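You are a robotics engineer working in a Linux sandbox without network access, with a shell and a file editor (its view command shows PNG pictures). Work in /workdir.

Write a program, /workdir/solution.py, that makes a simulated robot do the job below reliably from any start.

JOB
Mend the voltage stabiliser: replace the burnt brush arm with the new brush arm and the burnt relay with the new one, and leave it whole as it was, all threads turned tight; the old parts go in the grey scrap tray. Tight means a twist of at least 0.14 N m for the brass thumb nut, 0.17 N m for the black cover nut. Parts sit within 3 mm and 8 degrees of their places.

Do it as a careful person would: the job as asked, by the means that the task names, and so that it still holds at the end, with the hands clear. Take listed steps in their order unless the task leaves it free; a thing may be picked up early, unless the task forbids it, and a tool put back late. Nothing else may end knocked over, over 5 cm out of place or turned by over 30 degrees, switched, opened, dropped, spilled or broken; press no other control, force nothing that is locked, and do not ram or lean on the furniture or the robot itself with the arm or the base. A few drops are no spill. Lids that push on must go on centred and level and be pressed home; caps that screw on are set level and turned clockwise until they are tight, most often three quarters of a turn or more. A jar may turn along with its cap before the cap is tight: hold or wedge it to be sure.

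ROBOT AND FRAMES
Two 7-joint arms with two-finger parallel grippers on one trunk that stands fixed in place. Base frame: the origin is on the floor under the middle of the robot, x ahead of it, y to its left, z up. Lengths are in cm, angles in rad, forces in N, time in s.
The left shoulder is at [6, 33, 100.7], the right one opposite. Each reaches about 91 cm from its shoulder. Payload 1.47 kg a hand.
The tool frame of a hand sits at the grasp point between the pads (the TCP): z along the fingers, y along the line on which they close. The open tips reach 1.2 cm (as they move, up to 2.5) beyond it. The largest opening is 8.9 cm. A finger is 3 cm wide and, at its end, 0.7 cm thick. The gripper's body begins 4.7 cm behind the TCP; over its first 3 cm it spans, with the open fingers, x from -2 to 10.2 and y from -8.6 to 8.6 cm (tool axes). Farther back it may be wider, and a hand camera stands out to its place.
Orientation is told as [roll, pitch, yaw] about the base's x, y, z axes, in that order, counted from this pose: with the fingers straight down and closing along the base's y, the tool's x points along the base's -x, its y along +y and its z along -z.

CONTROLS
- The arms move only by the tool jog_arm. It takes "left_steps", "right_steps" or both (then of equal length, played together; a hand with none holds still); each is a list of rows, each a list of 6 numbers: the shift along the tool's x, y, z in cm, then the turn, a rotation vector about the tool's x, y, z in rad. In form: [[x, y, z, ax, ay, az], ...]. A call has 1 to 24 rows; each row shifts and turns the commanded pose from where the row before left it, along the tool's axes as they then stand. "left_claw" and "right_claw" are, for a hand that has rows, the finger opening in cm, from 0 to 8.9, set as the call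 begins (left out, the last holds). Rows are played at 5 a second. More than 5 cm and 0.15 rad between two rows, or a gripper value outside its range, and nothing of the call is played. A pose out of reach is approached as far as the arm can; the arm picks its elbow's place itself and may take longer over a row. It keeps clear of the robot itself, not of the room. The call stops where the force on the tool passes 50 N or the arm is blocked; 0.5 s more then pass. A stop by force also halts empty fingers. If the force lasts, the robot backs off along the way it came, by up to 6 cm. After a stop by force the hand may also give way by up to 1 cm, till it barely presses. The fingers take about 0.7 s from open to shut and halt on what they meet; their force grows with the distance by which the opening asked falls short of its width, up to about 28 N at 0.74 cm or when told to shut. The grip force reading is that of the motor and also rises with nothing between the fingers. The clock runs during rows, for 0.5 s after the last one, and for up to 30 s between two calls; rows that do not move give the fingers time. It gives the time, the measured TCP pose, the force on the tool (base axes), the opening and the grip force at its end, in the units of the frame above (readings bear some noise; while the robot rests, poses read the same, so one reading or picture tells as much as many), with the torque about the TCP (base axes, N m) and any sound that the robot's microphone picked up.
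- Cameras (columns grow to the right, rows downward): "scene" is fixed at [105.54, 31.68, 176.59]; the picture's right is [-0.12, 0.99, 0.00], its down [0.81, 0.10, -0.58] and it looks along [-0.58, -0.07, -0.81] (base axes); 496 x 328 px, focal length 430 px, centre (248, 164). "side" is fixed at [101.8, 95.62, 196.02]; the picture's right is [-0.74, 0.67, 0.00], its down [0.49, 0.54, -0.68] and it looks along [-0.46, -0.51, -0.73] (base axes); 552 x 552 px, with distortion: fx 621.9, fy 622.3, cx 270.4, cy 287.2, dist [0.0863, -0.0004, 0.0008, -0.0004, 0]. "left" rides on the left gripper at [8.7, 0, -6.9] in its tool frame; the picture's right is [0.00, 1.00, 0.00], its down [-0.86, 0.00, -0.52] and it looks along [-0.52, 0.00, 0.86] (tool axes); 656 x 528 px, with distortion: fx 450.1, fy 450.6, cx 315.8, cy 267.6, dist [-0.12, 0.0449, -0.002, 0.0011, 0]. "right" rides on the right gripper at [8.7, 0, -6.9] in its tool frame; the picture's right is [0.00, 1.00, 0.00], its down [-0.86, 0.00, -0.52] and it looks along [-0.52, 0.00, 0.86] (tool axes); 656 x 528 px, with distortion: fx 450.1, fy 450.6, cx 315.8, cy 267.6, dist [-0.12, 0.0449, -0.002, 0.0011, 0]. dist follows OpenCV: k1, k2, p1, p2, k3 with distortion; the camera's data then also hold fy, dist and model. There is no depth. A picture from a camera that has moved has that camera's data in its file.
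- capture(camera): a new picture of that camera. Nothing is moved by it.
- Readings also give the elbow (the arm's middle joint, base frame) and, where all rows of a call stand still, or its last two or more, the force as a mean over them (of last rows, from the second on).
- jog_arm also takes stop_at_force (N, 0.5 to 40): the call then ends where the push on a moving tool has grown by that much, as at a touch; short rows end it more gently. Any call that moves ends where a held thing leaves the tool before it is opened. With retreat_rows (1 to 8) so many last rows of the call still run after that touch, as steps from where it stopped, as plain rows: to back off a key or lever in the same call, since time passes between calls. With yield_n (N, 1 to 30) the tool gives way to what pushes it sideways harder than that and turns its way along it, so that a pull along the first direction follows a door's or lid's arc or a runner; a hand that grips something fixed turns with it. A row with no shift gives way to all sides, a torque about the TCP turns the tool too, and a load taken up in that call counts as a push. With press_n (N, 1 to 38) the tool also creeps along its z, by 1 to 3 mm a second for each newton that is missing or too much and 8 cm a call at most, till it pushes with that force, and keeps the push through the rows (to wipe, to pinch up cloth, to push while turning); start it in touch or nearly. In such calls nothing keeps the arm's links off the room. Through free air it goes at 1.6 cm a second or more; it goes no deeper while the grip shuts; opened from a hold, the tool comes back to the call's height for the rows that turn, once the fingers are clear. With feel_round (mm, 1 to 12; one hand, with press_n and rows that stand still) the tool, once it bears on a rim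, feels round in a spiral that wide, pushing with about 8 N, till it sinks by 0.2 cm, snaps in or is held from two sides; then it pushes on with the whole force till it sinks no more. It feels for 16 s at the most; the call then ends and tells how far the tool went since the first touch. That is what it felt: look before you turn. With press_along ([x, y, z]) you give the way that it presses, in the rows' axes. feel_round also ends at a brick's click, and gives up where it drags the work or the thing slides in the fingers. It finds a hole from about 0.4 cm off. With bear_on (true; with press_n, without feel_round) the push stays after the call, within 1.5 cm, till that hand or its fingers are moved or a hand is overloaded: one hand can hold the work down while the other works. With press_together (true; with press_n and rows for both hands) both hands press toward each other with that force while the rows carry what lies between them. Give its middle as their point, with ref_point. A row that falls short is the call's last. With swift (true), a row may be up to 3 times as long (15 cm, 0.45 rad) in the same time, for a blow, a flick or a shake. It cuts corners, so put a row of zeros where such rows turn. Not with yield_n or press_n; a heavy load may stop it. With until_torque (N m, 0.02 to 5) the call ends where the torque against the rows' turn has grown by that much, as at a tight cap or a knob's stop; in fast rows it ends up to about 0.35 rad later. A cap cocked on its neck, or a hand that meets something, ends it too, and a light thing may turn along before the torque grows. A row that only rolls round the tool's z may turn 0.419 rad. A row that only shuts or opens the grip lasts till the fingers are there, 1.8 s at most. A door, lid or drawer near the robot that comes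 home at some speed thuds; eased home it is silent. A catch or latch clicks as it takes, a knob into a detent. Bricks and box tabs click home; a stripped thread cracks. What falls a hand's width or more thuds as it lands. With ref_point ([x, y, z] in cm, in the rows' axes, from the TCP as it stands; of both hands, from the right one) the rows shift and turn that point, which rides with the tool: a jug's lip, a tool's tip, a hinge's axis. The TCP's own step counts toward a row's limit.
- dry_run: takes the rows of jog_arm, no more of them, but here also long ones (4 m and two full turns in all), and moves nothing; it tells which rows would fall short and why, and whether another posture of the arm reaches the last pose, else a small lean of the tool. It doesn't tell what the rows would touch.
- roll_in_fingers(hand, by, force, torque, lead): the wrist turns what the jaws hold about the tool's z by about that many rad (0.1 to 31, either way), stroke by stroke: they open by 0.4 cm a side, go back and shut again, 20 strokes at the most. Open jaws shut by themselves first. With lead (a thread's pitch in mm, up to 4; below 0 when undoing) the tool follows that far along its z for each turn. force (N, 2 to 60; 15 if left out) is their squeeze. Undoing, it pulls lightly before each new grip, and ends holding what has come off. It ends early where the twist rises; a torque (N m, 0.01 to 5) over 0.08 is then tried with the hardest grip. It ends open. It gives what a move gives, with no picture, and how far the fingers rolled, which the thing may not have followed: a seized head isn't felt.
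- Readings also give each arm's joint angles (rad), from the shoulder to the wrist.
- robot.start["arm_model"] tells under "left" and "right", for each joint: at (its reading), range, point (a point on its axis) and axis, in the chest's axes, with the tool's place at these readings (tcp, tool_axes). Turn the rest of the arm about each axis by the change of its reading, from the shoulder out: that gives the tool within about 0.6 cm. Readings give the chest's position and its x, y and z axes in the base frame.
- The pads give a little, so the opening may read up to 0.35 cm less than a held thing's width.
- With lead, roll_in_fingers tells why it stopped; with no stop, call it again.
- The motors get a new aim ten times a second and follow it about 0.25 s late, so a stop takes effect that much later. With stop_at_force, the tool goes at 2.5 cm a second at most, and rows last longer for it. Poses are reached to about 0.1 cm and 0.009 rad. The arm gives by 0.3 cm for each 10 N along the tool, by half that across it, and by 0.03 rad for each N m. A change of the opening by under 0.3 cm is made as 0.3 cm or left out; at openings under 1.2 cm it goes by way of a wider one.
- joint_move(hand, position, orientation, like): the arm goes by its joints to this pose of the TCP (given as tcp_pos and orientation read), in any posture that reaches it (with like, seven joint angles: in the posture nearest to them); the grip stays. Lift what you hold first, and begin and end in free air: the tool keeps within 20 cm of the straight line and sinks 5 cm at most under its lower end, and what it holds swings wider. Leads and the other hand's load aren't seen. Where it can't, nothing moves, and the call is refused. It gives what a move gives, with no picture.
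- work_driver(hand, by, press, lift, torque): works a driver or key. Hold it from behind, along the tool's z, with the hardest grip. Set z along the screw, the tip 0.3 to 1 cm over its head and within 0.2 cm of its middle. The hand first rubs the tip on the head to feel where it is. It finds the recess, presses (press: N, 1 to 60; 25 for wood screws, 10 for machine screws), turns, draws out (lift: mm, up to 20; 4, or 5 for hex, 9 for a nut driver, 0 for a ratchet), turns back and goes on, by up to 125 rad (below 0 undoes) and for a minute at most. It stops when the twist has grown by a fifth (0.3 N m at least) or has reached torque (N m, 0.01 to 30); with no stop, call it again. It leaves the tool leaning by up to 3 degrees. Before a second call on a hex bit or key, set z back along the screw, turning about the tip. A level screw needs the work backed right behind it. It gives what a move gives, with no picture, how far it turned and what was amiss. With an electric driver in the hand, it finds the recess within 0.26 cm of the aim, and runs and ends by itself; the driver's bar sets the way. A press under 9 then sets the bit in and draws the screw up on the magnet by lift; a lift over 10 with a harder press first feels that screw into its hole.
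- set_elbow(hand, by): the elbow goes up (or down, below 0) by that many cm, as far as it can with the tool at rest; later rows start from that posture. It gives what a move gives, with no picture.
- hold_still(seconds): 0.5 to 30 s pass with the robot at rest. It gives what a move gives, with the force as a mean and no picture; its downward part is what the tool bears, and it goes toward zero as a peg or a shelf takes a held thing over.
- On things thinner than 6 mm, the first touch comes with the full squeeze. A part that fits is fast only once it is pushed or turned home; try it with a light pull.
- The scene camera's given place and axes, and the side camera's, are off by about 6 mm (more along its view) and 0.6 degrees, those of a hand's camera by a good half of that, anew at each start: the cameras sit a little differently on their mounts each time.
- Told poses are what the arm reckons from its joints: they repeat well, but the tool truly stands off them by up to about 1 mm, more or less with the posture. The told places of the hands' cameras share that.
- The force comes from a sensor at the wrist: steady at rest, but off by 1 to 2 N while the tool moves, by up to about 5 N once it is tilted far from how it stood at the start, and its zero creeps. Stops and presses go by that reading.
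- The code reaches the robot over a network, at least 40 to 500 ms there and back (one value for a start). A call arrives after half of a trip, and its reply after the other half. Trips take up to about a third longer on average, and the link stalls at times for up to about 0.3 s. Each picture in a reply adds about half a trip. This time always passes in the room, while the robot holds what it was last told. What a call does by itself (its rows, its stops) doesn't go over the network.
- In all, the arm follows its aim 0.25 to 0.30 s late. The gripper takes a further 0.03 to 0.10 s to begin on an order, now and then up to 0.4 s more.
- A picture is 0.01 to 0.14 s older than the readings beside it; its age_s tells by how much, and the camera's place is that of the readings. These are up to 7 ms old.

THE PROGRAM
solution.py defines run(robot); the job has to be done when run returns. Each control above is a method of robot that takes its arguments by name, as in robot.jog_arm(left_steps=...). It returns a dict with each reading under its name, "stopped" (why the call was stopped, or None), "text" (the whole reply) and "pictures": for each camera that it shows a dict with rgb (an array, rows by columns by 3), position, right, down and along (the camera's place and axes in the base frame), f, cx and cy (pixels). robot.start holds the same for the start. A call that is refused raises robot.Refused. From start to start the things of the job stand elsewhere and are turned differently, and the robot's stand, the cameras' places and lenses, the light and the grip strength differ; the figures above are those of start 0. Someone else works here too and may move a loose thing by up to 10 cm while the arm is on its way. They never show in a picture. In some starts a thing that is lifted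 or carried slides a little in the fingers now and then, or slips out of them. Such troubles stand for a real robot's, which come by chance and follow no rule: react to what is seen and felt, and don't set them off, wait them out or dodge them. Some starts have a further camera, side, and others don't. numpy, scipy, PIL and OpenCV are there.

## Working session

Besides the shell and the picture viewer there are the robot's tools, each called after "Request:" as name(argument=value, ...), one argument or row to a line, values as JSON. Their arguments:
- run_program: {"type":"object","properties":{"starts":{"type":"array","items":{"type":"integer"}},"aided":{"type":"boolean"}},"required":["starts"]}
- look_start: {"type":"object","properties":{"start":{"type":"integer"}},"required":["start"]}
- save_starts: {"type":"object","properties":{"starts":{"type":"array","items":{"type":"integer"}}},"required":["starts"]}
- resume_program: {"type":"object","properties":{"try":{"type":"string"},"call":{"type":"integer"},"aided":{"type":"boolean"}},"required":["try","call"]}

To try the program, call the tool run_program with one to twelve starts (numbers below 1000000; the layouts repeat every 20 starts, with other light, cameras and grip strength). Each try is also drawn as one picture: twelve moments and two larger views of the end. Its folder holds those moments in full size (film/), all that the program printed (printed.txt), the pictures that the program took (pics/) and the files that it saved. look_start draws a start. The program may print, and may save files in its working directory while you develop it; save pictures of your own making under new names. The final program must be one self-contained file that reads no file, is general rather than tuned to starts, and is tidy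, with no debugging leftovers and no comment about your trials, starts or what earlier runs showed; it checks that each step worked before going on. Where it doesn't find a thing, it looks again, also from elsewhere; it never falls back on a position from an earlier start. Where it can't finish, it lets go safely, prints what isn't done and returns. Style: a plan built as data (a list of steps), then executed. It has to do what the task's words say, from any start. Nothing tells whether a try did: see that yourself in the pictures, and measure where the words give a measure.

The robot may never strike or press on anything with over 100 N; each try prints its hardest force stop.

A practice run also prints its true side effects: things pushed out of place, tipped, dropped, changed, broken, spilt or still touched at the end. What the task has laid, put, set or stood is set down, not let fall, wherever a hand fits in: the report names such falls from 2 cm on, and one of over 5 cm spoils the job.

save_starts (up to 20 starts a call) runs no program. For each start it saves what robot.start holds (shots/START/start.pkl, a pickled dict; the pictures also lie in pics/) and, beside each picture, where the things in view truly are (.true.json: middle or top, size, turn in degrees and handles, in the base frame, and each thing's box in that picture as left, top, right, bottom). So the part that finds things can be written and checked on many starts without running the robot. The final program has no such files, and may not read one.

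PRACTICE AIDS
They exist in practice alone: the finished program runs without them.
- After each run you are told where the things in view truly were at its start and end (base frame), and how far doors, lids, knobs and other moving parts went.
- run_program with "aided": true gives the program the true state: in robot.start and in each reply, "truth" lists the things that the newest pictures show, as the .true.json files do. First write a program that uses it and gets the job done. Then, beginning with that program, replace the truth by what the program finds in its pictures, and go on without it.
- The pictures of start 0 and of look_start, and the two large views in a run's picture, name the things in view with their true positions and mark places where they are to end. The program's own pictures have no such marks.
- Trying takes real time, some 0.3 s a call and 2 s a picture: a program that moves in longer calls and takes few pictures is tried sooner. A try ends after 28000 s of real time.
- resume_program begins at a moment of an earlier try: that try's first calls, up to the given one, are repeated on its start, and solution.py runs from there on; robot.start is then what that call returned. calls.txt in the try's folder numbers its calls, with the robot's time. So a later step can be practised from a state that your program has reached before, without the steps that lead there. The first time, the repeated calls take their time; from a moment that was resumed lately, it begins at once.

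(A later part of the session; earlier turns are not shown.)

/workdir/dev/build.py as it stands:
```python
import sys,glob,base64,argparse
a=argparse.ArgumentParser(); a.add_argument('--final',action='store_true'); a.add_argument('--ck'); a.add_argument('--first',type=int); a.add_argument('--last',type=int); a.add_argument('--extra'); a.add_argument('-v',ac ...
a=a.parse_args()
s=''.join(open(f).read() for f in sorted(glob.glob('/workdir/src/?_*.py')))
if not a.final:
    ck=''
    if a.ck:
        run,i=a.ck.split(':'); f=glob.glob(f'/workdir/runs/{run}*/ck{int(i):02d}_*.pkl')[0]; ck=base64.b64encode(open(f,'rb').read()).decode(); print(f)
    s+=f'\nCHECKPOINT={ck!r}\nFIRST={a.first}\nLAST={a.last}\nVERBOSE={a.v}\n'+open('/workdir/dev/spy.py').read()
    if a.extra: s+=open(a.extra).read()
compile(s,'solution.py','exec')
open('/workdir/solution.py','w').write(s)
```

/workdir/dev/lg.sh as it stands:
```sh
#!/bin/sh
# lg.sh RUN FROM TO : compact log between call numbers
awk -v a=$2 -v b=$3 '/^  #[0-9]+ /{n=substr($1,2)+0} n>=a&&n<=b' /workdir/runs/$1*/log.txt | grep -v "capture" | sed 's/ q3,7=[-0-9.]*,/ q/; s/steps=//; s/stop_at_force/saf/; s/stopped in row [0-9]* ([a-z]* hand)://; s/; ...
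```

```bash
cd /workdir; grep "^  #" runs/031_start123/log.txt | grep -v capture | awk '{n=substr($1,2)+0} n>=604&&n<=627' | sed 's/F\[.*q3/q3/' | cut -c1-220; for f in runs/030*/log.txt runs/031*/log.txt; do echo -n "$(dirname $f | cut -c6-) "; grep -o " l p.*q3,7=[-0-9.]*" $f | sed 's/.*q3,7=//' | sort -g | sed -n '1p;$p' | tr '\n' ' '; grep -c "out of reach" $f; done
```

```text
  #604 t1248.0 descend>travel  steps=5:[0.51,-0.1,4.78,-0.03,-0.13,-0.45] claw=3.2 -> l p[61.99,43.68,84.78] q3,7=0.162,-1.349  
  #605 t1249.9 descend>feel  steps=5:[0.31,-0.04,2.0,0,0,-0.0] stop_at_force=7 -> l p[62.03,43.67,82.73] q3,7=0.157,-1.337  
  #607 t1251.8 reach>move  steps=2:[-0.02,-0.02,0,0,0,0.01] -> l p[62.06,43.67,82.78] q3,7=0.154,-1.333  
  #608 t1254.6 reach>feel  steps=9:[0.44,0,3.22,0.01,0.01,0.0] stop_at_force=6 -> l p[62.1,43.69,79.44] q3,7=0.147,-1.326  
  #609 t1255.7 reach>settle  steps=1:[-0.02,0.05,-0.09,0,0,-0.0] -> l p[62.05,43.67,79.62] q3,7=0.148,-1.326  
  #610 t1256.8 reach>settle  steps=1:[-0.01,0,0.06,0,0,-0.0] -> l p[62.0,43.71,79.45] q3,7=0.143,-1.318  
  #611 t1257.9 reach>settle  steps=1:[0.01,-0.02,-0.05,0,0,-0.0] -> l p[62.09,43.72,79.55] q3,7=0.141,-1.311  
  #612 t1259.2 shut_on>claw  steps=1:[0,0,0,0,0,0.0] claw=0.0 -> l p[62.1,43.72,79.55] q3,7=0.141,-1.311  
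  #614 t1261.5 lift_out>feel  steps=4:[-0.17,0,-1.19,0,0,0.0] stop_at_force=9 -> l p[62.07,43.67,80.8] q3,7=0.147,-1.319  
  #615 t1267.9 travel>move  steps=5:[-0.99,0,-6.79,0,0,0.0] -> l p[62.06,43.71,87.64] q3,7=0.166,-1.361  
  #616 t1272.9 descend>travel  steps=16:[11.29,37.64,2.49,0.32,1.06,-0.81] -> l p[39.52,8.87,81.08] q3,7=2.503,0.443  
  #617 t1274.5 set_down>tare  steps=3:[0,0,0,0,0,0.0] -> l p[39.52,8.89,81.08] q3,7=2.501,0.443  
  #618 t1276.6 set_down>feel  steps=6:[-1.47,-0.04,0.97,0,0,-0.0] stop_at_force=4 -> l p[39.64,8.89,79.32] q3,7=2.553,0.461  
  #619 t1278.9 set_down>feel  steps=15:[-1.46,0.03,0.85,0,0,-0.0] stop_at_force=3.0 -> l p[39.65,8.89,78.89] q3,7=2.562,0.469 STOP stopped in row 7 (left hand): the force on the tool changed by as much as was asked; the 
  #620 t1280.2 let_go>claw  steps=1:[0,0,0,0,0,0.0] claw=3.2 -> l p[39.64,8.89,78.89] q3,7=2.566,0.473  
  #621 t1281.7 travel>move  steps=3:[1.37,0,-0.82,0,0,0.0] -> l p[39.61,8.95,80.4] q3,7=2.524,0.456  
  #622 t1285.4 look_at>travel  steps=10:[10.83,1.76,-13.93,0.24,-1.0,-0.47] claw=7.0 -> l p[41.08,7.79,98.98] q3,7=1.583,2.887  
  #624 t1290.0 look_at>travel  steps=16:[-0.11,-0.02,0.07,0,0,2.0] claw=7.0 -> l p[41.03,7.91,99.01] q3,7=2.03,1.169  
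  #626 t1295.0 look_at>travel  steps=24:[-0.01,0.02,0.06,0,0,-3.31] claw=7.0 -> l p[40.98,8.15,98.88] q3,7=1.45,3.063  left hand out of reach, approached as far as the arm can: row 17 (row 17: joint 6, 7 at its end (1 is
  #627 t1296.1 look_at>travel  steps=6:[0,0,0.01,0,0,-0.69] claw=7.0 -> l p[40.98,8.09,98.79] q3,7=1.452,3.063  left hand out of reach, approached as far as the arm can: row 1 (row 1: joint 6, 7 at its end (1 is at the s
030_start101 -0.764 0.367 0
030_start102 -0.274 0.565 0
030_start104 -0.698 0.836 0
030_start105 -0.754 0.363 0
030_start106 -0.25 0.922 0
030_start108 -0.216 0.97 0
030_start109 -0.201 0.707 0
030_start110 -0.965 0.684 0
030_start115 -0.185 1.279 0
030_start117 -0.965 0.333 0
031_start120 -0.675 1.789 0
031_start121 -1.044 1.871 0
031_start123 -0.461 2.566 8
031_start127 -0.761 2.653 0
031_start131 -0.208 1.058 0
031_start132 -0.712 2.105 0
031_start134 -1.967 0.819 2
031_start136 -1.061 1.583 0
```

```bash
cd /workdir; cd dev; timeout 500 python p1.py 11,4,0 2>&1 | cut -c1-170 | grep -v "scrap\|nut \[" ; cd ..; python dev/build.py
```

```text
== 11 box (41.20,17.30,76.00 y-72.0 t0.0) cover->(46.00,45.00,76.00 y-43.4 t0.0) of 613 first->(56.00,22.00,76.00 y153.8 t0.0) tw0.0 secon->(39.00,-2.00,76.00 y111.7 t0.0
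  burnt arm [tilt0 tw0.9 c1.0 w1.6 o1.1 tip[0.7  0.   0.22]] 
  new arm [tilt0 tw0.9 c1.0 w1.6 o1.1 tip[0.7  0.   0.22]] seat tw0.9 
  hold side-1 ease0.82 [tilt0 tw-0.8 c0.0 w2.8 o1.0 tip[0. 0. 1.]] room-1.20 
  new relay [tilt8 tw0.9 c0.8 w2.1 o1.1 tip[0.06 0.   1.25]] seat tw0.7 
  cover [tilt0 tw1.0 c0.0 w1.4 o2.0 tip[ 0.    0.   10.15]] seat tw0.8 
== 4 box (68.20,7.50,76.00 y-88.0 t0.0) shift [-4.3  2.1  0. ] cover->(64.00,37.00,76.00 y-88.0 t0.0) of 1062 first->(56.00,-5.00,76.00 y65.9 t0.0) tw0.8 secon->(55.00,23
  burnt arm [tilt0 tw1.2 c1.0 w1.6 o1.1 tip[0.7  0.   0.22]] 
  new arm [tilt16 tw0.6 c3.2 w1.6 o1.1 tip[2.12 0.   0.62]] seat tw1.2 
  hold side-1 ease0.83 [tilt0 tw-0.5 c0.0 w2.8 o1.0 tip[0. 0. 1.]] room0.90 
  new relay [tilt40 tw-0.9 c3.4 w2.8 o1.1 tip[0.   1.02 1.99]] seat tw-0.5 
  cover [tilt0 tw1.6 c0.0 w1.4 o2.0 tip[ 0.    0.   10.15]] seat tw1.2 
== 0 box (60.10,28.00,76.00 y-65.0 t0.0) cover->(61.00,57.00,76.00 y-65.0 t0.0) of 720 first->(70.00,42.00,76.00 y163.1 t0.0) tw0.0 secon->(52.00,11.00,76.00 y120.9 t0.0)
  burnt arm [tilt0 tw1.1 c1.0 w1.6 o1.1 tip[0.7  0.   0.22]] 
  new arm [tilt0 tw0.9 c1.0 w1.6 o1.1 tip[0.7  0.   0.22]] seat tw1.1 
  hold side-1 ease1.06 [tilt0 tw-0.6 c0.0 w2.8 o1.0 tip[0. 0. 1.]] room-1.20 
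  new relay [tilt8 tw1.0 c0.8 w2.1 o1.1 tip[0.06 0.   1.25]] seat tw1.0 
  cover [tilt0 tw1.5 c0.0 w1.4 o2.0 tip[ 0.    0.   10.15]] seat tw1.0 
```

Request:
run_program(
  starts=[144,151,141,145,150],
  aided=true,
)

```text
start 144: the program ran to its end; ended at 1588 s after 778 calls; force stops 0; side effects: none; picture: runs/032_start144/film.png
truly, at the start (base frame, cm): voltage stabiliser middle [68.2, 7.5, 81.1], turned -88.0 degrees; new brush arm middle [67.3, -13.1, 77.6], turned -72.0 degrees; red steel cover middle [68.2, 7.5, 82.4], turned -88.0 degrees; new relay middle [73.0, -11.1, 78.9], turned -72.0 degrees; black cover nut middle [72.5, 0.7, 85.8], turned -88.0 degrees; black cover nut middle [63.9, 14.3, 85.8], turned -88.0 degrees; scrap top [65.5, -28.4, 76.4], turned -89.0 degrees
truly, at the end (base frame, cm): voltage stabiliser middle [67.4, 7.7, 81.1], turned -88.0 degrees; new brush arm middle [67.8, 8.7, 81.8], turned -88.0 degrees; red steel cover middle [67.4, 7.7, 82.4], turned -88.0 degrees; new relay middle [66.8, 2.9, 80.6], turned 93.0 degrees; black cover nut middle [71.7, 0.8, 85.8], turned 19.0 degrees; black cover nut middle [63.2, 14.6, 85.8], turned -134.0 degrees; burnt brush arm middle [65.0, -30.0, 77.0], turned -46.0 degrees; burnt relay middle [65.8, -25.6, 77.4], turned -136.0 degrees; scrap top [65.5, -28.4, 76.4], turned -89.0 degrees
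truly, parts that move: nipper handle turns from 0 (shut) to 30 (open) degrees: 29.8 at the start, 29.8 to 29.8 on the way, 29.8 at the end; tweezer leaf turns from 0 (shut) to 3 (open) degrees: 3.2 at the start, 3.2 to 3.2 on the way, 3.2 at the end
T#497 the new relay does not find its slots
calls 778 time 1587.7

start 151: the program ran to its end; ended at 1181 s after 684 calls; force stops 0; side effects: none; picture: runs/032_start151/film.png
truly, at the start (base frame, cm): voltage stabiliser middle [41.2, 17.3, 81.1], turned -72.0 degrees; new brush arm middle [52.3, -1.2, 77.6], turned -85.0 degrees; red steel cover middle [41.2, 17.3, 82.4], turned -72.0 degrees; new relay middle [58.2, -0.5, 78.9], turned -85.0 degrees; black cover nut middle [47.2, 11.8, 85.8], turned -72.0 degrees; black cover nut middle [35.3, 22.7, 85.8], turned -72.0 degrees; scrap top [49.1, -18.0, 76.4], turned -109.0 degrees; green spares tray middle [55.3, -0.8, 76.8], turned -85.0 degrees; grey scrap tray middle [49.1, -18.0, 77.4], turned -109.0 degrees; large screwdriver middle [81.0, 38.5, 77.1], turned -15.0 degrees; soldering iron cord middle [72.1, 33.5, 76.7]
truly, at the end (base frame, cm): voltage stabiliser middle [41.2, 17.2, 81.1], turned -73.0 degrees; new brush arm middle [41.3, 18.3, 81.8], turned -73.0 degrees; red steel cover middle [41.2, 17.2, 82.4], turned -73.0 degrees; new relay middle [41.9, 12.4, 80.6], turned -72.0 degrees; black cover nut middle [47.1, 11.8, 85.8], turned -61.0 degrees; black cover nut middle [35.3, 22.7, 85.8], turned 174.0 degrees; burnt brush arm middle [48.3, -19.9, 77.0], turned -50.0 degrees; burnt relay middle [50.7, -16.5, 78.4], turned -140.0 degrees; scrap top [49.1, -18.0, 76.4], turned -109.0 degrees
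truly, parts that move: iron temperature wheel turns from -125 (shut) to 125 (open) degrees: 25 at the start, 25 to 25 on the way, 25 at the end; nipper handle turns from 0 (shut) to 30 (open) degrees: 29.8 at the start, 29.8 to 29.8 on the way, 29.8 at the end; tweezer leaf turns from 0 (shut) to 3 (open) degrees: 3.2 at the start, 3.2 to 3.2 on the way, 3.2 at the end
calls 684 time 1180.5

start 141: the program ran to its end; ended at 1442 s after 701 calls; force stops 0; side effects: none; picture: runs/032_start141/film.png
truly, at the start (base frame, cm): voltage stabiliser middle [62.2, 39.0, 81.1], turned -134.0 degrees; new brush arm middle [59.8, 5.3, 77.6], turned -90.0 degrees; red steel cover middle [62.2, 39.0, 82.4], turned -134.0 degrees; new relay middle [65.8, 5.5, 78.9], turned -90.0 degrees; black cover nut middle [60.2, 31.2, 85.8], turned -134.0 degrees; black cover nut middle [64.2, 46.8, 85.8], turned -134.0 degrees; scrap top [68.7, -13.1, 76.4], turned -114.0 degrees; green spares tray middle [62.8, 5.5, 76.8], turned -90.0 degrees; grey scrap tray middle [68.7, -13.1, 77.4], turned -114.0 degrees
truly, at the end (base frame, cm): voltage stabiliser middle [61.9, 39.0, 81.1], turned -136.0 degrees; new brush arm middle [63.0, 39.4, 81.8], turned -136.0 degrees; red steel cover middle [62.0, 39.0, 82.4], turned -135.0 degrees; new relay middle [58.0, 36.2, 80.5], turned -135.0 degrees; black cover nut middle [59.7, 31.2, 85.8], turned 159.0 degrees; black cover nut middle [64.1, 46.7, 85.8], turned 135.0 degrees; burnt brush arm middle [68.2, -16.4, 77.0], turned 144.0 degrees; burnt relay middle [69.8, -11.1, 77.4], turned -126.0 degrees; scrap top [68.8, -13.1, 76.4], turned -114.0 degrees
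truly, parts that move: nipper handle turns from 0 (shut) to 30 (open) degrees: 29.8 at the start, 29.8 to 29.8 on the way, 29.8 at the end; tweezer leaf turns from 0 (shut) to 3 (open) degrees: 3.2 at the start, 3.2 to 3.2 on the way, 3.2 at the end; iron temperature wheel turns from -125 (shut) to 125 (open) degrees: 25 at the start, 25 to 25 on the way, 25 at the end
T#102 the first cover nut is caught
calls 701 time 1442.0

start 145: the program ran to its end; ended at 2337 s after 1198 calls; force stops 0; side effects: none; picture: runs/032_start145/film.png
truly, at the start (base frame, cm): voltage stabiliser middle [62.5, 21.3, 81.1], turned -94.0 degrees; new brush arm middle [62.2, -10.0, 77.6], turned -107.0 degrees; red steel cover middle [62.5, 21.3, 82.4], turned -94.0 degrees; new relay middle [68.0, -11.6, 78.9], turned -106.0 degrees; black cover nut middle [66.1, 14.1, 85.8], turned -94.0 degrees; black cover nut middle [59.0, 28.6, 85.8], turned -94.0 degrees; scrap top [65.3, -30.9, 76.4], turned -81.0 degrees; green spares tray middle [65.1, -10.7, 76.8], turned -106.0 degrees
truly, at the end (base frame, cm): 
truly, parts that move: nipper handle turns from 0 (shut) to 30 (open) degrees: 29.8 at the start, 29.8 to 29.8 on the way, 29.8 at the end; iron temperature wheel turns from -125 (shut) to 125 (open) degrees: 25 at the start, 25 to 25 on the way, 25 at the end; tweezer leaf turns from 0 (shut) to 3 (open) degrees: 3.2 at the start, 3.2 to 3.2 on the way, 3.2 at the end
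T#678 the new relay is not home
T#780 the new relay is not home
T#883 the new relay is not home
T#986 the new relay is not home
T#1084 the new relay is not home
T#1186 the new relay is not home
GAVE UP 13 ('plug_in', 'new relay') the new relay is not home
calls 1198 time 2336.8

start 150: the program ran to its end; ended at 1198 s after 694 calls; force stops 0; side effects: none; picture: runs/032_start150/film.png
truly, at the start (base frame, cm): voltage stabiliser middle [56.3, 23.2, 81.1], turned -112.0 degrees; new brush arm middle [60.7, 1.6, 77.6], turned -87.0 degrees; red steel cover middle [56.3, 23.2, 82.4], turned -112.0 degrees; new relay middle [66.7, 2.1, 78.9], turned -87.0 degrees; black cover nut middle [57.3, 15.2, 85.8], turned -112.0 degrees; black cover nut middle [55.2, 31.2, 85.8], turned -112.0 degrees; scrap top [59.9, -15.3, 76.4], turned -74.0 degrees
truly, at the end (base frame, cm): voltage stabiliser middle [56.2, 23.1, 81.1], turned -113.0 degrees; new brush arm middle [56.9, 23.9, 81.8], turned -113.0 degrees; red steel cover middle [56.1, 23.1, 82.4], turned -113.0 degrees; new relay middle [53.6, 19.0, 80.5], turned -113.0 degrees; black cover nut middle [57.1, 15.1, 85.8], turned -157.0 degrees; black cover nut middle [55.2, 31.1, 85.8], turned -85.0 degrees; burnt brush arm middle [58.0, -13.2, 77.0], turned 136.0 degrees; burnt relay middle [60.3, -16.1, 78.0], turned -134.0 degrees; scrap top [59.9, -15.3, 76.4], turned -74.0 degrees
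truly, parts that move: nipper handle turns from 0 (shut) to 30 (open) degrees: 29.8 at the start, 29.8 to 29.8 on the way, 29.8 at the end; tweezer leaf turns from 0 (shut) to 3 (open) degrees: 3.2 at the start, 3.2 to 3.2 on the way, 3.2 at the end
calls 694 time 1197.9
```

Request:
run_program(
  starts=[157,149,142,143,147],
  aided=true,
)

```text
start 157: the program ran to its end; ended at 1373 s after 680 calls; force stops 0; side effects: none; picture: runs/033_start157/film.png
truly, at the start (base frame, cm): voltage stabiliser middle [57.4, 12.0, 81.1], turned -141.0 degrees; new brush arm middle [60.4, -8.7, 77.6], turned -92.0 degrees; red steel cover middle [57.4, 12.0, 82.4], turned -141.0 degrees; new relay middle [66.4, -8.7, 78.9], turned -92.0 degrees; black cover nut middle [54.5, 4.5, 85.8], turned -141.0 degrees; black cover nut middle [60.2, 19.6, 85.8], turned -141.0 degrees; scrap top [58.1, -24.3, 76.4], turned -112.0 degrees; green spares tray middle [63.4, -8.6, 76.8], turned -92.0 degrees; grey scrap tray middle [58.1, -24.3, 77.4], turned -112.0 degrees
truly, at the end (base frame, cm): voltage stabiliser middle [57.3, 12.1, 81.1], turned -141.0 degrees; new brush arm middle [58.4, 12.4, 81.8], turned -141.0 degrees; red steel cover middle [57.3, 12.0, 82.4], turned -140.0 degrees; new relay middle [53.1, 9.6, 80.6], turned -140.0 degrees; black cover nut middle [54.5, 4.5, 85.8], turned 155.0 degrees; black cover nut middle [60.2, 19.6, 85.8], turned -139.0 degrees; burnt brush arm middle [58.0, -26.8, 77.0], turned 132.0 degrees; burnt relay middle [56.8, -20.3, 77.4], turned -133.0 degrees; scrap top [58.0, -24.3, 76.4], turned -112.0 degrees
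truly, parts that move: nipper handle turns from 0 (shut) to 30 (open) degrees: 29.8 at the start, 29.8 to 29.8 on the way, 29.8 at the end; tweezer leaf turns from 0 (shut) to 3 (open) degrees: 3.2 at the start, 3.2 to 3.2 on the way, 3.2 at the end
calls 680 time 1372.5

start 149: the program ran to its end; ended at 1468 s after 692 calls; force stops 0; side effects: none; picture: runs/033_start149/film.png
truly, at the start (base frame, cm): voltage stabiliser middle [51.7, 24.4, 81.1], turned -90.0 degrees; new brush arm middle [60.9, -11.6, 77.6], turned -69.0 degrees; red steel cover middle [51.7, 24.4, 82.4], turned -90.0 degrees; new relay middle [66.5, -9.3, 78.9], turned -69.0 degrees; black cover nut middle [55.7, 17.4, 85.8], turned -90.0 degrees; black cover nut middle [47.8, 31.5, 85.8], turned -90.0 degrees; scrap top [60.9, -27.6, 76.4], turned -94.0 degrees; green spares tray middle [63.7, -10.4, 76.8], turned -69.0 degrees; grey scrap tray middle [60.9, -27.6, 77.4], turned -94.0 degrees
truly, at the end (base frame, cm): voltage stabiliser middle [51.7, 24.4, 81.1], turned -90.0 degrees; new brush arm middle [52.1, 25.4, 81.8], turned -91.0 degrees; red steel cover middle [51.8, 24.4, 82.4], turned -90.0 degrees; new relay middle [50.9, 19.6, 80.5], turned -90.0 degrees; black cover nut middle [55.7, 17.4, 85.8], turned -133.0 degrees; black cover nut middle [47.7, 31.4, 85.8], turned -63.0 degrees; burnt brush arm middle [61.7, -26.4, 77.0], turned -48.0 degrees; burnt relay middle [58.2, -26.8, 77.8], turned 157.0 degrees; scrap top [60.9, -27.6, 76.4], turned -94.0 degrees
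truly, parts that move: nipper handle turns from 0 (shut) to 30 (open) degrees: 29.8 at the start, 29.8 to 29.8 on the way, 29.8 at the end; iron temperature wheel turns from -125 (shut) to 125 (open) degrees: 25 at the start, 25 to 25 on the way, 25 at the end
calls 692 time 1467.8

start 142: the program ran to its end; ended at 1202 s after 693 calls; force stops 0; side effects: none; picture: runs/033_start142/film.png
truly, at the start (base frame, cm): voltage stabiliser middle [51.7, 10.1, 81.1], turned -20.0 degrees; new brush arm middle [50.2, -11.5, 77.6], turned -83.0 degrees; red steel cover middle [51.7, 10.1, 82.4], turned -20.0 degrees; new relay middle [56.1, -10.7, 78.9], turned -83.0 degrees; black cover nut middle [59.7, 11.5, 85.8], turned -20.0 degrees; black cover nut middle [43.8, 8.7, 85.8], turned -20.0 degrees; scrap top [56.7, -27.1, 76.4], turned -97.0 degrees; green spares tray middle [53.1, -11.0, 76.8], turned -83.0 degrees; grey scrap tray middle [56.7, -27.1, 77.4], turned -97.0 degrees
truly, at the end (base frame, cm): voltage stabiliser middle [51.7, 10.1, 81.1], turned -20.0 degrees; new brush arm middle [50.9, 10.9, 81.8], turned -16.0 degrees; red steel cover middle [51.8, 10.0, 82.4], turned -20.0 degrees; new relay middle [56.0, 7.8, 80.5], turned -19.0 degrees; black cover nut middle [59.7, 11.5, 85.8], turned -110.0 degrees; black cover nut middle [43.8, 8.7, 85.8], turned 29.0 degrees; burnt brush arm middle [56.2, -28.8, 77.0], turned -50.0 degrees; burnt relay middle [57.1, -24.2, 77.4], turned -140.0 degrees; scrap top [56.7, -27.2, 76.4], turned -97.0 degrees
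truly, parts that move: iron temperature wheel turns from -125 (shut) to 125 (open) degrees: 25 at the start, 25 to 25 on the way, 25 at the end; nipper handle turns from 0 (shut) to 30 (open) degrees: 29.8 at the start, 29.8 to 29.8 on the way, 29.8 at the end; tweezer leaf turns from 0 (shut) to 3 (open) degrees: 3.2 at the start, 3.2 to 3.2 on the way, 3.2 at the end
calls 693 time 1201.8

start 143: the program ran to its end; ended at 1251 s after 686 calls; force stops 0; side effects: none; picture: runs/033_start143/film.png
truly, at the start (base frame, cm): voltage stabiliser middle [51.3, 30.6, 81.1], turned -104.0 degrees; new brush arm middle [51.3, -3.2, 77.6], turned -72.0 degrees; red steel cover middle [51.3, 30.6, 82.4], turned -104.0 degrees; new relay middle [57.0, -1.2, 78.9], turned -72.0 degrees; black cover nut middle [53.5, 22.9, 85.8], turned -104.0 degrees; black cover nut middle [49.1, 38.4, 85.8], turned -104.0 degrees; scrap top [59.5, -19.5, 76.4], turned -70.0 degrees; green spares tray middle [54.1, -2.1, 76.8], turned -72.0 degrees
truly, at the end (base frame, cm): voltage stabiliser middle [51.3, 30.7, 81.1], turned -104.0 degrees; new brush arm middle [51.9, 31.5, 81.8], turned -104.0 degrees; red steel cover middle [51.4, 30.7, 82.4], turned -104.0 degrees; new relay middle [49.5, 26.2, 80.6], turned -104.0 degrees; black cover nut middle [53.5, 22.9, 85.8], turned -103.0 degrees; black cover nut middle [49.1, 38.4, 85.8], turned -68.0 degrees; burnt brush arm middle [60.5, -18.4, 77.0], turned 127.0 degrees; burnt relay middle [57.7, -20.2, 77.4], turned -135.0 degrees; scrap top [59.5, -19.5, 76.4], turned -70.0 degrees
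truly, parts that move: iron temperature wheel turns from -125 (shut) to 125 (open) degrees: 25 at the start, 25 to 25 on the way, 25 at the end; nipper handle turns from 0 (shut) to 30 (open) degrees: 29.8 at the start, 29.8 to 29.8 on the way, 29.8 at the end; tweezer leaf turns from 0 (shut) to 3 (open) degrees: 3.2 at the start, 3.2 to 3.2 on the way, 3.2 at the end
calls 686 time 1251.4

start 147: the program ran to its end; ended at 1318 s after 682 calls; force stops 0; side effects: none; picture: runs/033_start147/film.png
truly, at the start (base frame, cm): voltage stabiliser middle [56.5, 15.9, 81.1], turned -91.0 degrees; new brush arm middle [58.5, -3.9, 77.6], turned -96.0 degrees; red steel cover middle [56.5, 15.9, 82.4], turned -91.0 degrees; new relay middle [64.5, -4.5, 78.9], turned -96.0 degrees; black cover nut middle [60.3, 8.8, 85.8], turned -91.0 degrees; black cover nut middle [52.6, 23.0, 85.8], turned -91.0 degrees; scrap top [49.1, -23.1, 76.4], turned -65.0 degrees; grey scrap tray middle [49.1, -23.1, 77.4], turned -65.0 degrees; green spares tray middle [61.5, -4.1, 76.8], turned -96.0 degrees
truly, at the end (base frame, cm): voltage stabiliser middle [56.4, 15.9, 81.1], turned -91.0 degrees; new brush arm middle [56.9, 16.9, 81.8], turned -91.0 degrees; red steel cover middle [56.5, 15.8, 82.4], turned -91.0 degrees; new relay middle [55.6, 11.1, 80.6], turned -90.0 degrees; black cover nut middle [60.3, 8.8, 85.8], turned 173.0 degrees; black cover nut middle [52.5, 22.9, 85.8], turned -72.0 degrees; burnt brush arm middle [49.6, -21.7, 77.0], turned -52.0 degrees; burnt relay middle [47.0, -23.1, 78.4], turned 127.0 degrees; scrap top [49.1, -23.1, 76.4], turned -65.0 degrees
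truly, parts that move: iron temperature wheel turns from -125 (shut) to 125 (open) degrees: 25 at the start, 25 to 25 on the way, 25 at the end; nipper handle turns from 0 (shut) to 30 (open) degrees: 29.8 at the start, 29.8 to 29.8 on the way, 29.8 at the end; tweezer leaf turns from 0 (shut) to 3 (open) degrees: 3.2 at the start, 3.2 to 3.2 on the way, 3.2 at the end
calls 682 time 1317.4
```

```bash
cd /workdir; grep -h "PROUD" runs/03[23]_*/log.txt | awk '{k=$2" "$3; a[k]=a[k]" "$NF} END{for(k in a) print k, a[k]}'; grep "STEP 1[234]" runs/032_start145/log.txt | cut -c1-60; sh dev/lg.sh 032_start145 440 690 170 | grep -n "TRUE\|PROUD\|GRASP\|TROUBLE\|press\|bear\|plug_in" | cut -c1-190 | head -90
```

```text
new relay  -0.02 -0.04 0.65 0.63 0.64 0.65 0.66 0.66 0.68 0.69 0.69 0.69 0.7 0.67 -0.01 -0.01 -0.02 0.06 0.0 0.02 -0.05
first cover  -0.02 -0.09 0.0 0.02 0.03 0.02 -0.0 0.03 -0.04
second cover  0.02 -0.03 -0.01 -0.02 0.07 -0.0 -0.02 0.04 -0.03
brass nut  -0.03 -0.1 -0.06 -0.03 -0.05 0.0 0.01 -0.03 0.01 -0.06
STEP 12 ('scrap', 'burnt relay') call 385 t830.1 level 75.97
STEP 13 ('plug_in', 'new relay') call 442 t936.1 level 75.97
4:STEP 13 ('plug_in', 'new relay') call 442 t936.1 level 75.97
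9: TRUE burnt brush arm 65.9 -29.7 77.0 -46.0 9
10: TRUE burnt relay 65.1 -27.0 78.3 -171.0 111
18: TRUE new relay 68.0 -11.5 78.9 -107.0 0
29: TRUE new relay 51.0 25.1 78.0 -100.0 0
49: TRUE new relay 51.0 25.2 78.1 -100.0 0
59: TRUE new relay 51.0 26.1 78.0 -99.0 0
83: TRUE new relay 51.1 26.1 78.1 -99.0 0
96: TRUE new relay 49.0 28.8 77.0 173.0 90
116: TRUE new relay 48.9 28.8 77.1 173.0 90
151: TRUE new relay 49.0 29.2 78.1 173.0 180
157: TRUE new relay 61.3 16.6 86.9 86.0 180
163: TRUE new relay 61.4 16.6 83.4 86.0 180
166: GRASP new relay [-0.1 0. 0.09] [-0.1 0. 0.07] 3.2 
170: #589 t1235.9 plug_in>feel 13:[-0.17,0.01,1.27] saf=3 > p[61.45,16.74,83.04] F[-0.2,0.9,-0.6] Tz0.01 w2.07 q-1.408 
171: #590 t1237.6 plug_in>bear 4:[-0.02,0,0.2] > p[61.48,16.73,83.02] F[-1.31,1.61,2.63] Tz0.02 w2.07 q-1.407 
172: #591 t1239.4 plug_in>bear 4:[-0.04,0.05,0.2] > p[61.48,16.72,83.02] F[-1.66,2.32,5.73] Tz0.01 w2.07 q-1.405 
173: #592 t1241.1 plug_in>bear 4:[-0.07,0.06,0.19] > p[61.47,16.72,83.02] F[-2.23,1.65,8.39] Tz0.03 w2.07 q-1.405 
174: #593 t1242.7 plug_in>bear 4:[-0.05,0.07,0.19] > p[61.47,16.72,83.02] F[-2.34,2.19,11.13] Tz0.03 w2.07 q-1.403 
175: #594 t1244.4 plug_in>bear 4:[-0.06,0.07,0.19] > p[61.47,16.72,83.02] F[-2.76,1.57,13.77] Tz0.03 w2.07 q-1.405 
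176: #595 t1246.0 plug_in>bear 4:[-0.05,0.08,0.19] > p[61.46,16.71,83.02] F[-2.8,2.11,16.46] Tz0.03 w2.07 q-1.403 
177: #596 t1247.6 plug_in>bear 4:[-0.07,0.08,0.19] > p[61.49,16.73,83.01] F[-2.36,1.21,18.81] Tz0.03 w2.07 q-1.407 
178: #597 t1249.3 plug_in>bear 4:[-0.03,0.08,0.2] > p[61.49,16.73,83.01] F[-1.94,0.8,21.28] Tz0.02 w2.07 q-1.407 
179: #598 t1251.0 plug_in>bear 4:[-0.02,0.07,0.2] > p[61.48,16.72,82.99] F[-1.62,1.27,23.52] Tz0.04 w2.07 q-1.408 
180: #599 t1252.7 plug_in>bear 4:[-0.04,0.06,0.2] > p[61.5,16.72,82.98] F[-2.94,1.25,26.28] Tz0.06 w2.07 q-1.414 
181: #600 t1254.3 plug_in>bear 4:[-0.04,0.11,0.2] > p[61.5,16.72,82.98] F[-1.9,1.47,27.57] Tz-0.08 w2.07 q-1.415 
182: #601 t1256.1 plug_in>bear 4:[-0.04,0.08,0.19] > p[61.5,16.73,82.97] F[-1.22,1.33,29.66] Tz-0.07 w2.07 q-1.412 
183: #602 t1257.7 plug_in>bear 4:[-0.04,0.06,0.2] > p[61.5,16.73,82.97] F[-1.17,1.81,32.37] Tz-0.08 w2.07 q-1.412 
184: #603 t1259.4 plug_in>bear 4:[-0.05,0.06,0.19] > p[61.51,16.72,82.96] F[-2.05,1.37,35.06] Tz-0.03 w2.07 q-1.412 
185: #604 t1261.1 plug_in>bear 4:[-0.04,0.09,0.2] > p[61.5,16.72,82.93] F[-1.76,2.02,37.6] Tz-0.01 w2.07 q-1.407 
186: #605 t1262.4 plug_in>relax 2:[0.61,-1.04,-2.85,0.04,0.01,0.0] > p[61.5,16.72,82.93] F[-0.2,1.1,0.0] Tz0.01 w2.07 q-1.407 
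194: PROUD new relay 0.65
195: #613 t1277.9 plug_in>tare 3:[0] > p[61.4,16.41,85.72] F[-0.17,1.13,-0.03] Tz0.01 w0.0 q-1.255 
196: #614 t1279.6 plug_in>bear 4:[0,0,0.2] > p[61.44,16.41,85.73] F[-1.05,1.56,2.8] Tz0.01 w0.0 q-1.253 
197: #615 t1281.2 plug_in>bear 4:[-0.01,0.05,0.2] > p[61.41,16.41,85.72] F[-1.56,1.38,5.56] Tz0.0 w0.0 q-1.253 
198: #616 t1283.0 plug_in>bear 4:[0,0.04,0.2] > p[61.42,16.41,85.71] F[-1.98,1.61,7.92] Tz0.02 w0.0 q-1.26 
199: #617 t1284.7 plug_in>bear 4:[-0.01,0.06,0.2,0,0,-0.01] > p[61.44,16.41,85.72] F[-3.17,2.06,11.06] Tz-0.01 w0.0 q-1.251 
200: #618 t1286.3 plug_in>bear 4:[-0.02,0.11,0.2] > p[61.4,16.41,85.71] F[-3.23,2.13,13.56] Tz-0.01 w0.0 q-1.251 
201: #619 t1288.0 plug_in>bear 4:[-0.02,0.08,0.2] > p[61.41,16.41,85.71] F[-2.29,2.67,15.78] Tz-0.02 w0.0 q-1.255 
202: #620 t1289.8 plug_in>bear 4:[-0.04,0.06,0.2] > p[61.41,16.41,85.71] F[-2.99,2.09,18.49] Tz0.01 w0.0 q-1.255 
203: #621 t1291.4 plug_in>bear 4:[-0.02,0.08,0.2] > p[61.4,16.42,85.7] F[-1.3,1.42,20.28] Tz0.01 w0.0 q-1.255 
204: #622 t1293.2 plug_in>bear 4:[0,0.03,0.2,-0.01,0,0.0] > p[61.42,16.41,85.7] F[-2.49,1.83,23.38] Tz0.01 w0.0 q-1.255 
205: #623 t1294.9 plug_in>bear 4:[-0.01,0.07,0.2] > p[61.42,16.41,85.7] F[-2.88,2.75,26.01] Tz-0.01 w0.0 q-1.253 
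206: #624 t1296.5 plug_in>bear 4:[-0.04,0.08,0.2] > p[61.41,16.4,85.7] F[-3.34,2.1,28.11] Tz0.0 w0.0 q-1.251 
207: #625 t1298.2 plug_in>bear 4:[-0.03,0.09,0.2] > p[61.4,16.41,85.7] F[-1.35,1.35,29.14] Tz0.0 w0.0 q-1.25 
208: #626 t1299.9 plug_in>bear 4:[0,0.03,0.2,-0.01,0,0.0] > p[61.42,16.42,85.69] F[-3.18,2.11,32.19] Tz0.01 w0.0 q-1.257 
209: #627 t1301.6 plug_in>bear 4:[-0.01,0.09,0.2] > p[61.41,16.42,85.69] F[-3.38,2.87,34.82] Tz-0.01 w0.0 q-1.257 
210: #628 t1303.2 plug_in>bear 4:[-0.03,0.09,0.2] > p[61.4,16.4,85.69] F[-2.14,2.05,36.91] Tz-0.02 w0.0 q-1.25 
211: #629 t1304.9 plug_in>bear 4:[-0.03,0.05,0.2] > p[61.4,16.41,85.69] F[-2.6,1.5,39.57] Tz0.01 w0.0 q-1.25 
212: #630 t1306.6 plug_in>bear 4:[-0.01,0.06,0.2,-0.01,0,0.0] > p[61.42,16.41,85.69] F[-2.58,2.4,42.21] Tz-0.01 w0.0 q-1.255 
213: #631 t1307.9 plug_in>relax 2:[0.25,-1.02,-3.39,0.04,0.01,0.01] > p[61.42,16.41,85.74] F[-0.5,1.2,0.7] Tz0.0 w0.0 q-1.262 
219: PROUD new relay 0.63
222: TRUE new relay 61.5 16.4 81.2 86.0 180
223: TRUE brass thumb nut 63.1 23.9 83.3 -172.0 0
231: #646 t1340.1 hold_down>bear 4:[0,-0.17,0.1] -> r p[54.61,13.62,86.5] F[-0.24,-0.71,2.93] Tz0.02 w0.0 q-1.789 
232: #647 t1341.8 hold_down>bear 4:[0,-0.19,0.08] -> r p[54.6,13.62,86.49] F[-1.3,-1.79,5.36] Tz0.03 w0.0 q-1.787 
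233: #648 t1343.5 hold_down>bear 4:[-0.01,-0.2,0.05] -> r p[54.59,13.62,86.48] F[-0.32,-1.29,7.05] Tz0.02 w0.0 q-1.785 
234: #649 t1345.2 hold_down>bear 4:[-0.02,-0.19,0.07] -> r p[54.59,13.61,86.47] F[-1.3,-2.21,9.25] Tz0.04 w0.0 q-1.784 
235: #650 t1346.8 hold_down>bear 4:[-0.02,-0.2,0.05,0.01,0,-0.0] -> r p[54.6,13.62,86.48] F[-2.04,-1.71,11.75] Tz0.05 w0.0 q-1.789 
236: #651 t1348.5 hold_down>bear 4:[0,-0.21,0.03] -> r p[54.61,13.61,86.48] F[-1.62,-1.16,13.53] Tz0.03 w0.0 q-1.778 
237: #652 t1350.2 hold_down>bear 4:[0.02,-0.2,0.05] -> r p[54.6,13.62,86.48] F[-0.14,-0.87,15.08] Tz0.05 w0.0 q-1.785 
238: #653 t1352.0 hold_down>bear 4:[-0.01,-0.19,0.08] -> r p[54.59,13.62,86.47] F[-1.31,-1.92,17.45] Tz0.08 w0.0 q-1.784 
239: #654 t1353.6 hold_down>bear 4:[-0.02,-0.2,0.05,0.01,0,-0.0] -> r p[54.59,13.61,86.47] F[-0.46,-1.37,19.25] Tz0.0 w0.0 q-1.782 
240: #655 t1355.3 hold_down>bear 4:[-0.01,-0.19,0.07,0.01,0,0.0] -> r p[54.6,13.62,86.48] F[-1.2,-2.42,21.89] Tz0.04 w0.0 q-1.784 
241: #656 t1357.0 hold_down>bear 4:[-0.02,-0.21,0.04] -> r p[54.59,13.61,86.47] F[-0.48,-0.77,23.21] Tz0.02 w0.0 q-1.78 
242: #657 t1358.7 hold_down>bear 4:[0,-0.18,0.08,0.01,0,0.0] -> r p[54.6,13.62,86.47] F[-1.43,-1.72,25.77] Tz0.06 w0.0 q-1.78 
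243: #658 t1360.3 hold_down>bear 4:[-0.01,-0.2,0.04] -> r p[54.6,13.61,86.47] F[-0.6,-1.3,27.5] Tz0.08 w0.0 q-1.777 
244: #659 t1362.0 hold_down>bear 4:[-0.01,-0.19,0.07] -> r p[54.61,13.63,86.48] F[-1.47,-2.28,29.86] Tz0.07 w0.0 q-1.784 
245: #660 t1363.7 hold_down>bear 4:[-0.02,-0.21,0.03] -> r p[54.6,13.62,86.47] F[-0.75,-0.87,31.37] Tz0.04 w0.0 q-1.782 
254: TRUE new relay 61.6 16.6 81.3 86.0 180
265:TROUBLE the new relay is not home @ _run_module_as_main>_run_code><module>>run>attempt>plug_in
269: TRUE new relay 61.6 16.6 86.7 86.0 180
275: TRUE new relay 61.5 16.6 83.2 86.0 180
278: GRASP new relay [0.01 0. 0.09] [0.01 0. 0.39] -1.3 CHANGED
284: #690 t1418.5 plug_in>feel 14:[-0.08,-0.02,1.31] saf=3 > p[61.3,16.57,83.19] F[0.1,1.1,-0.7] Tz0.0 w2.81 q0.26 
```

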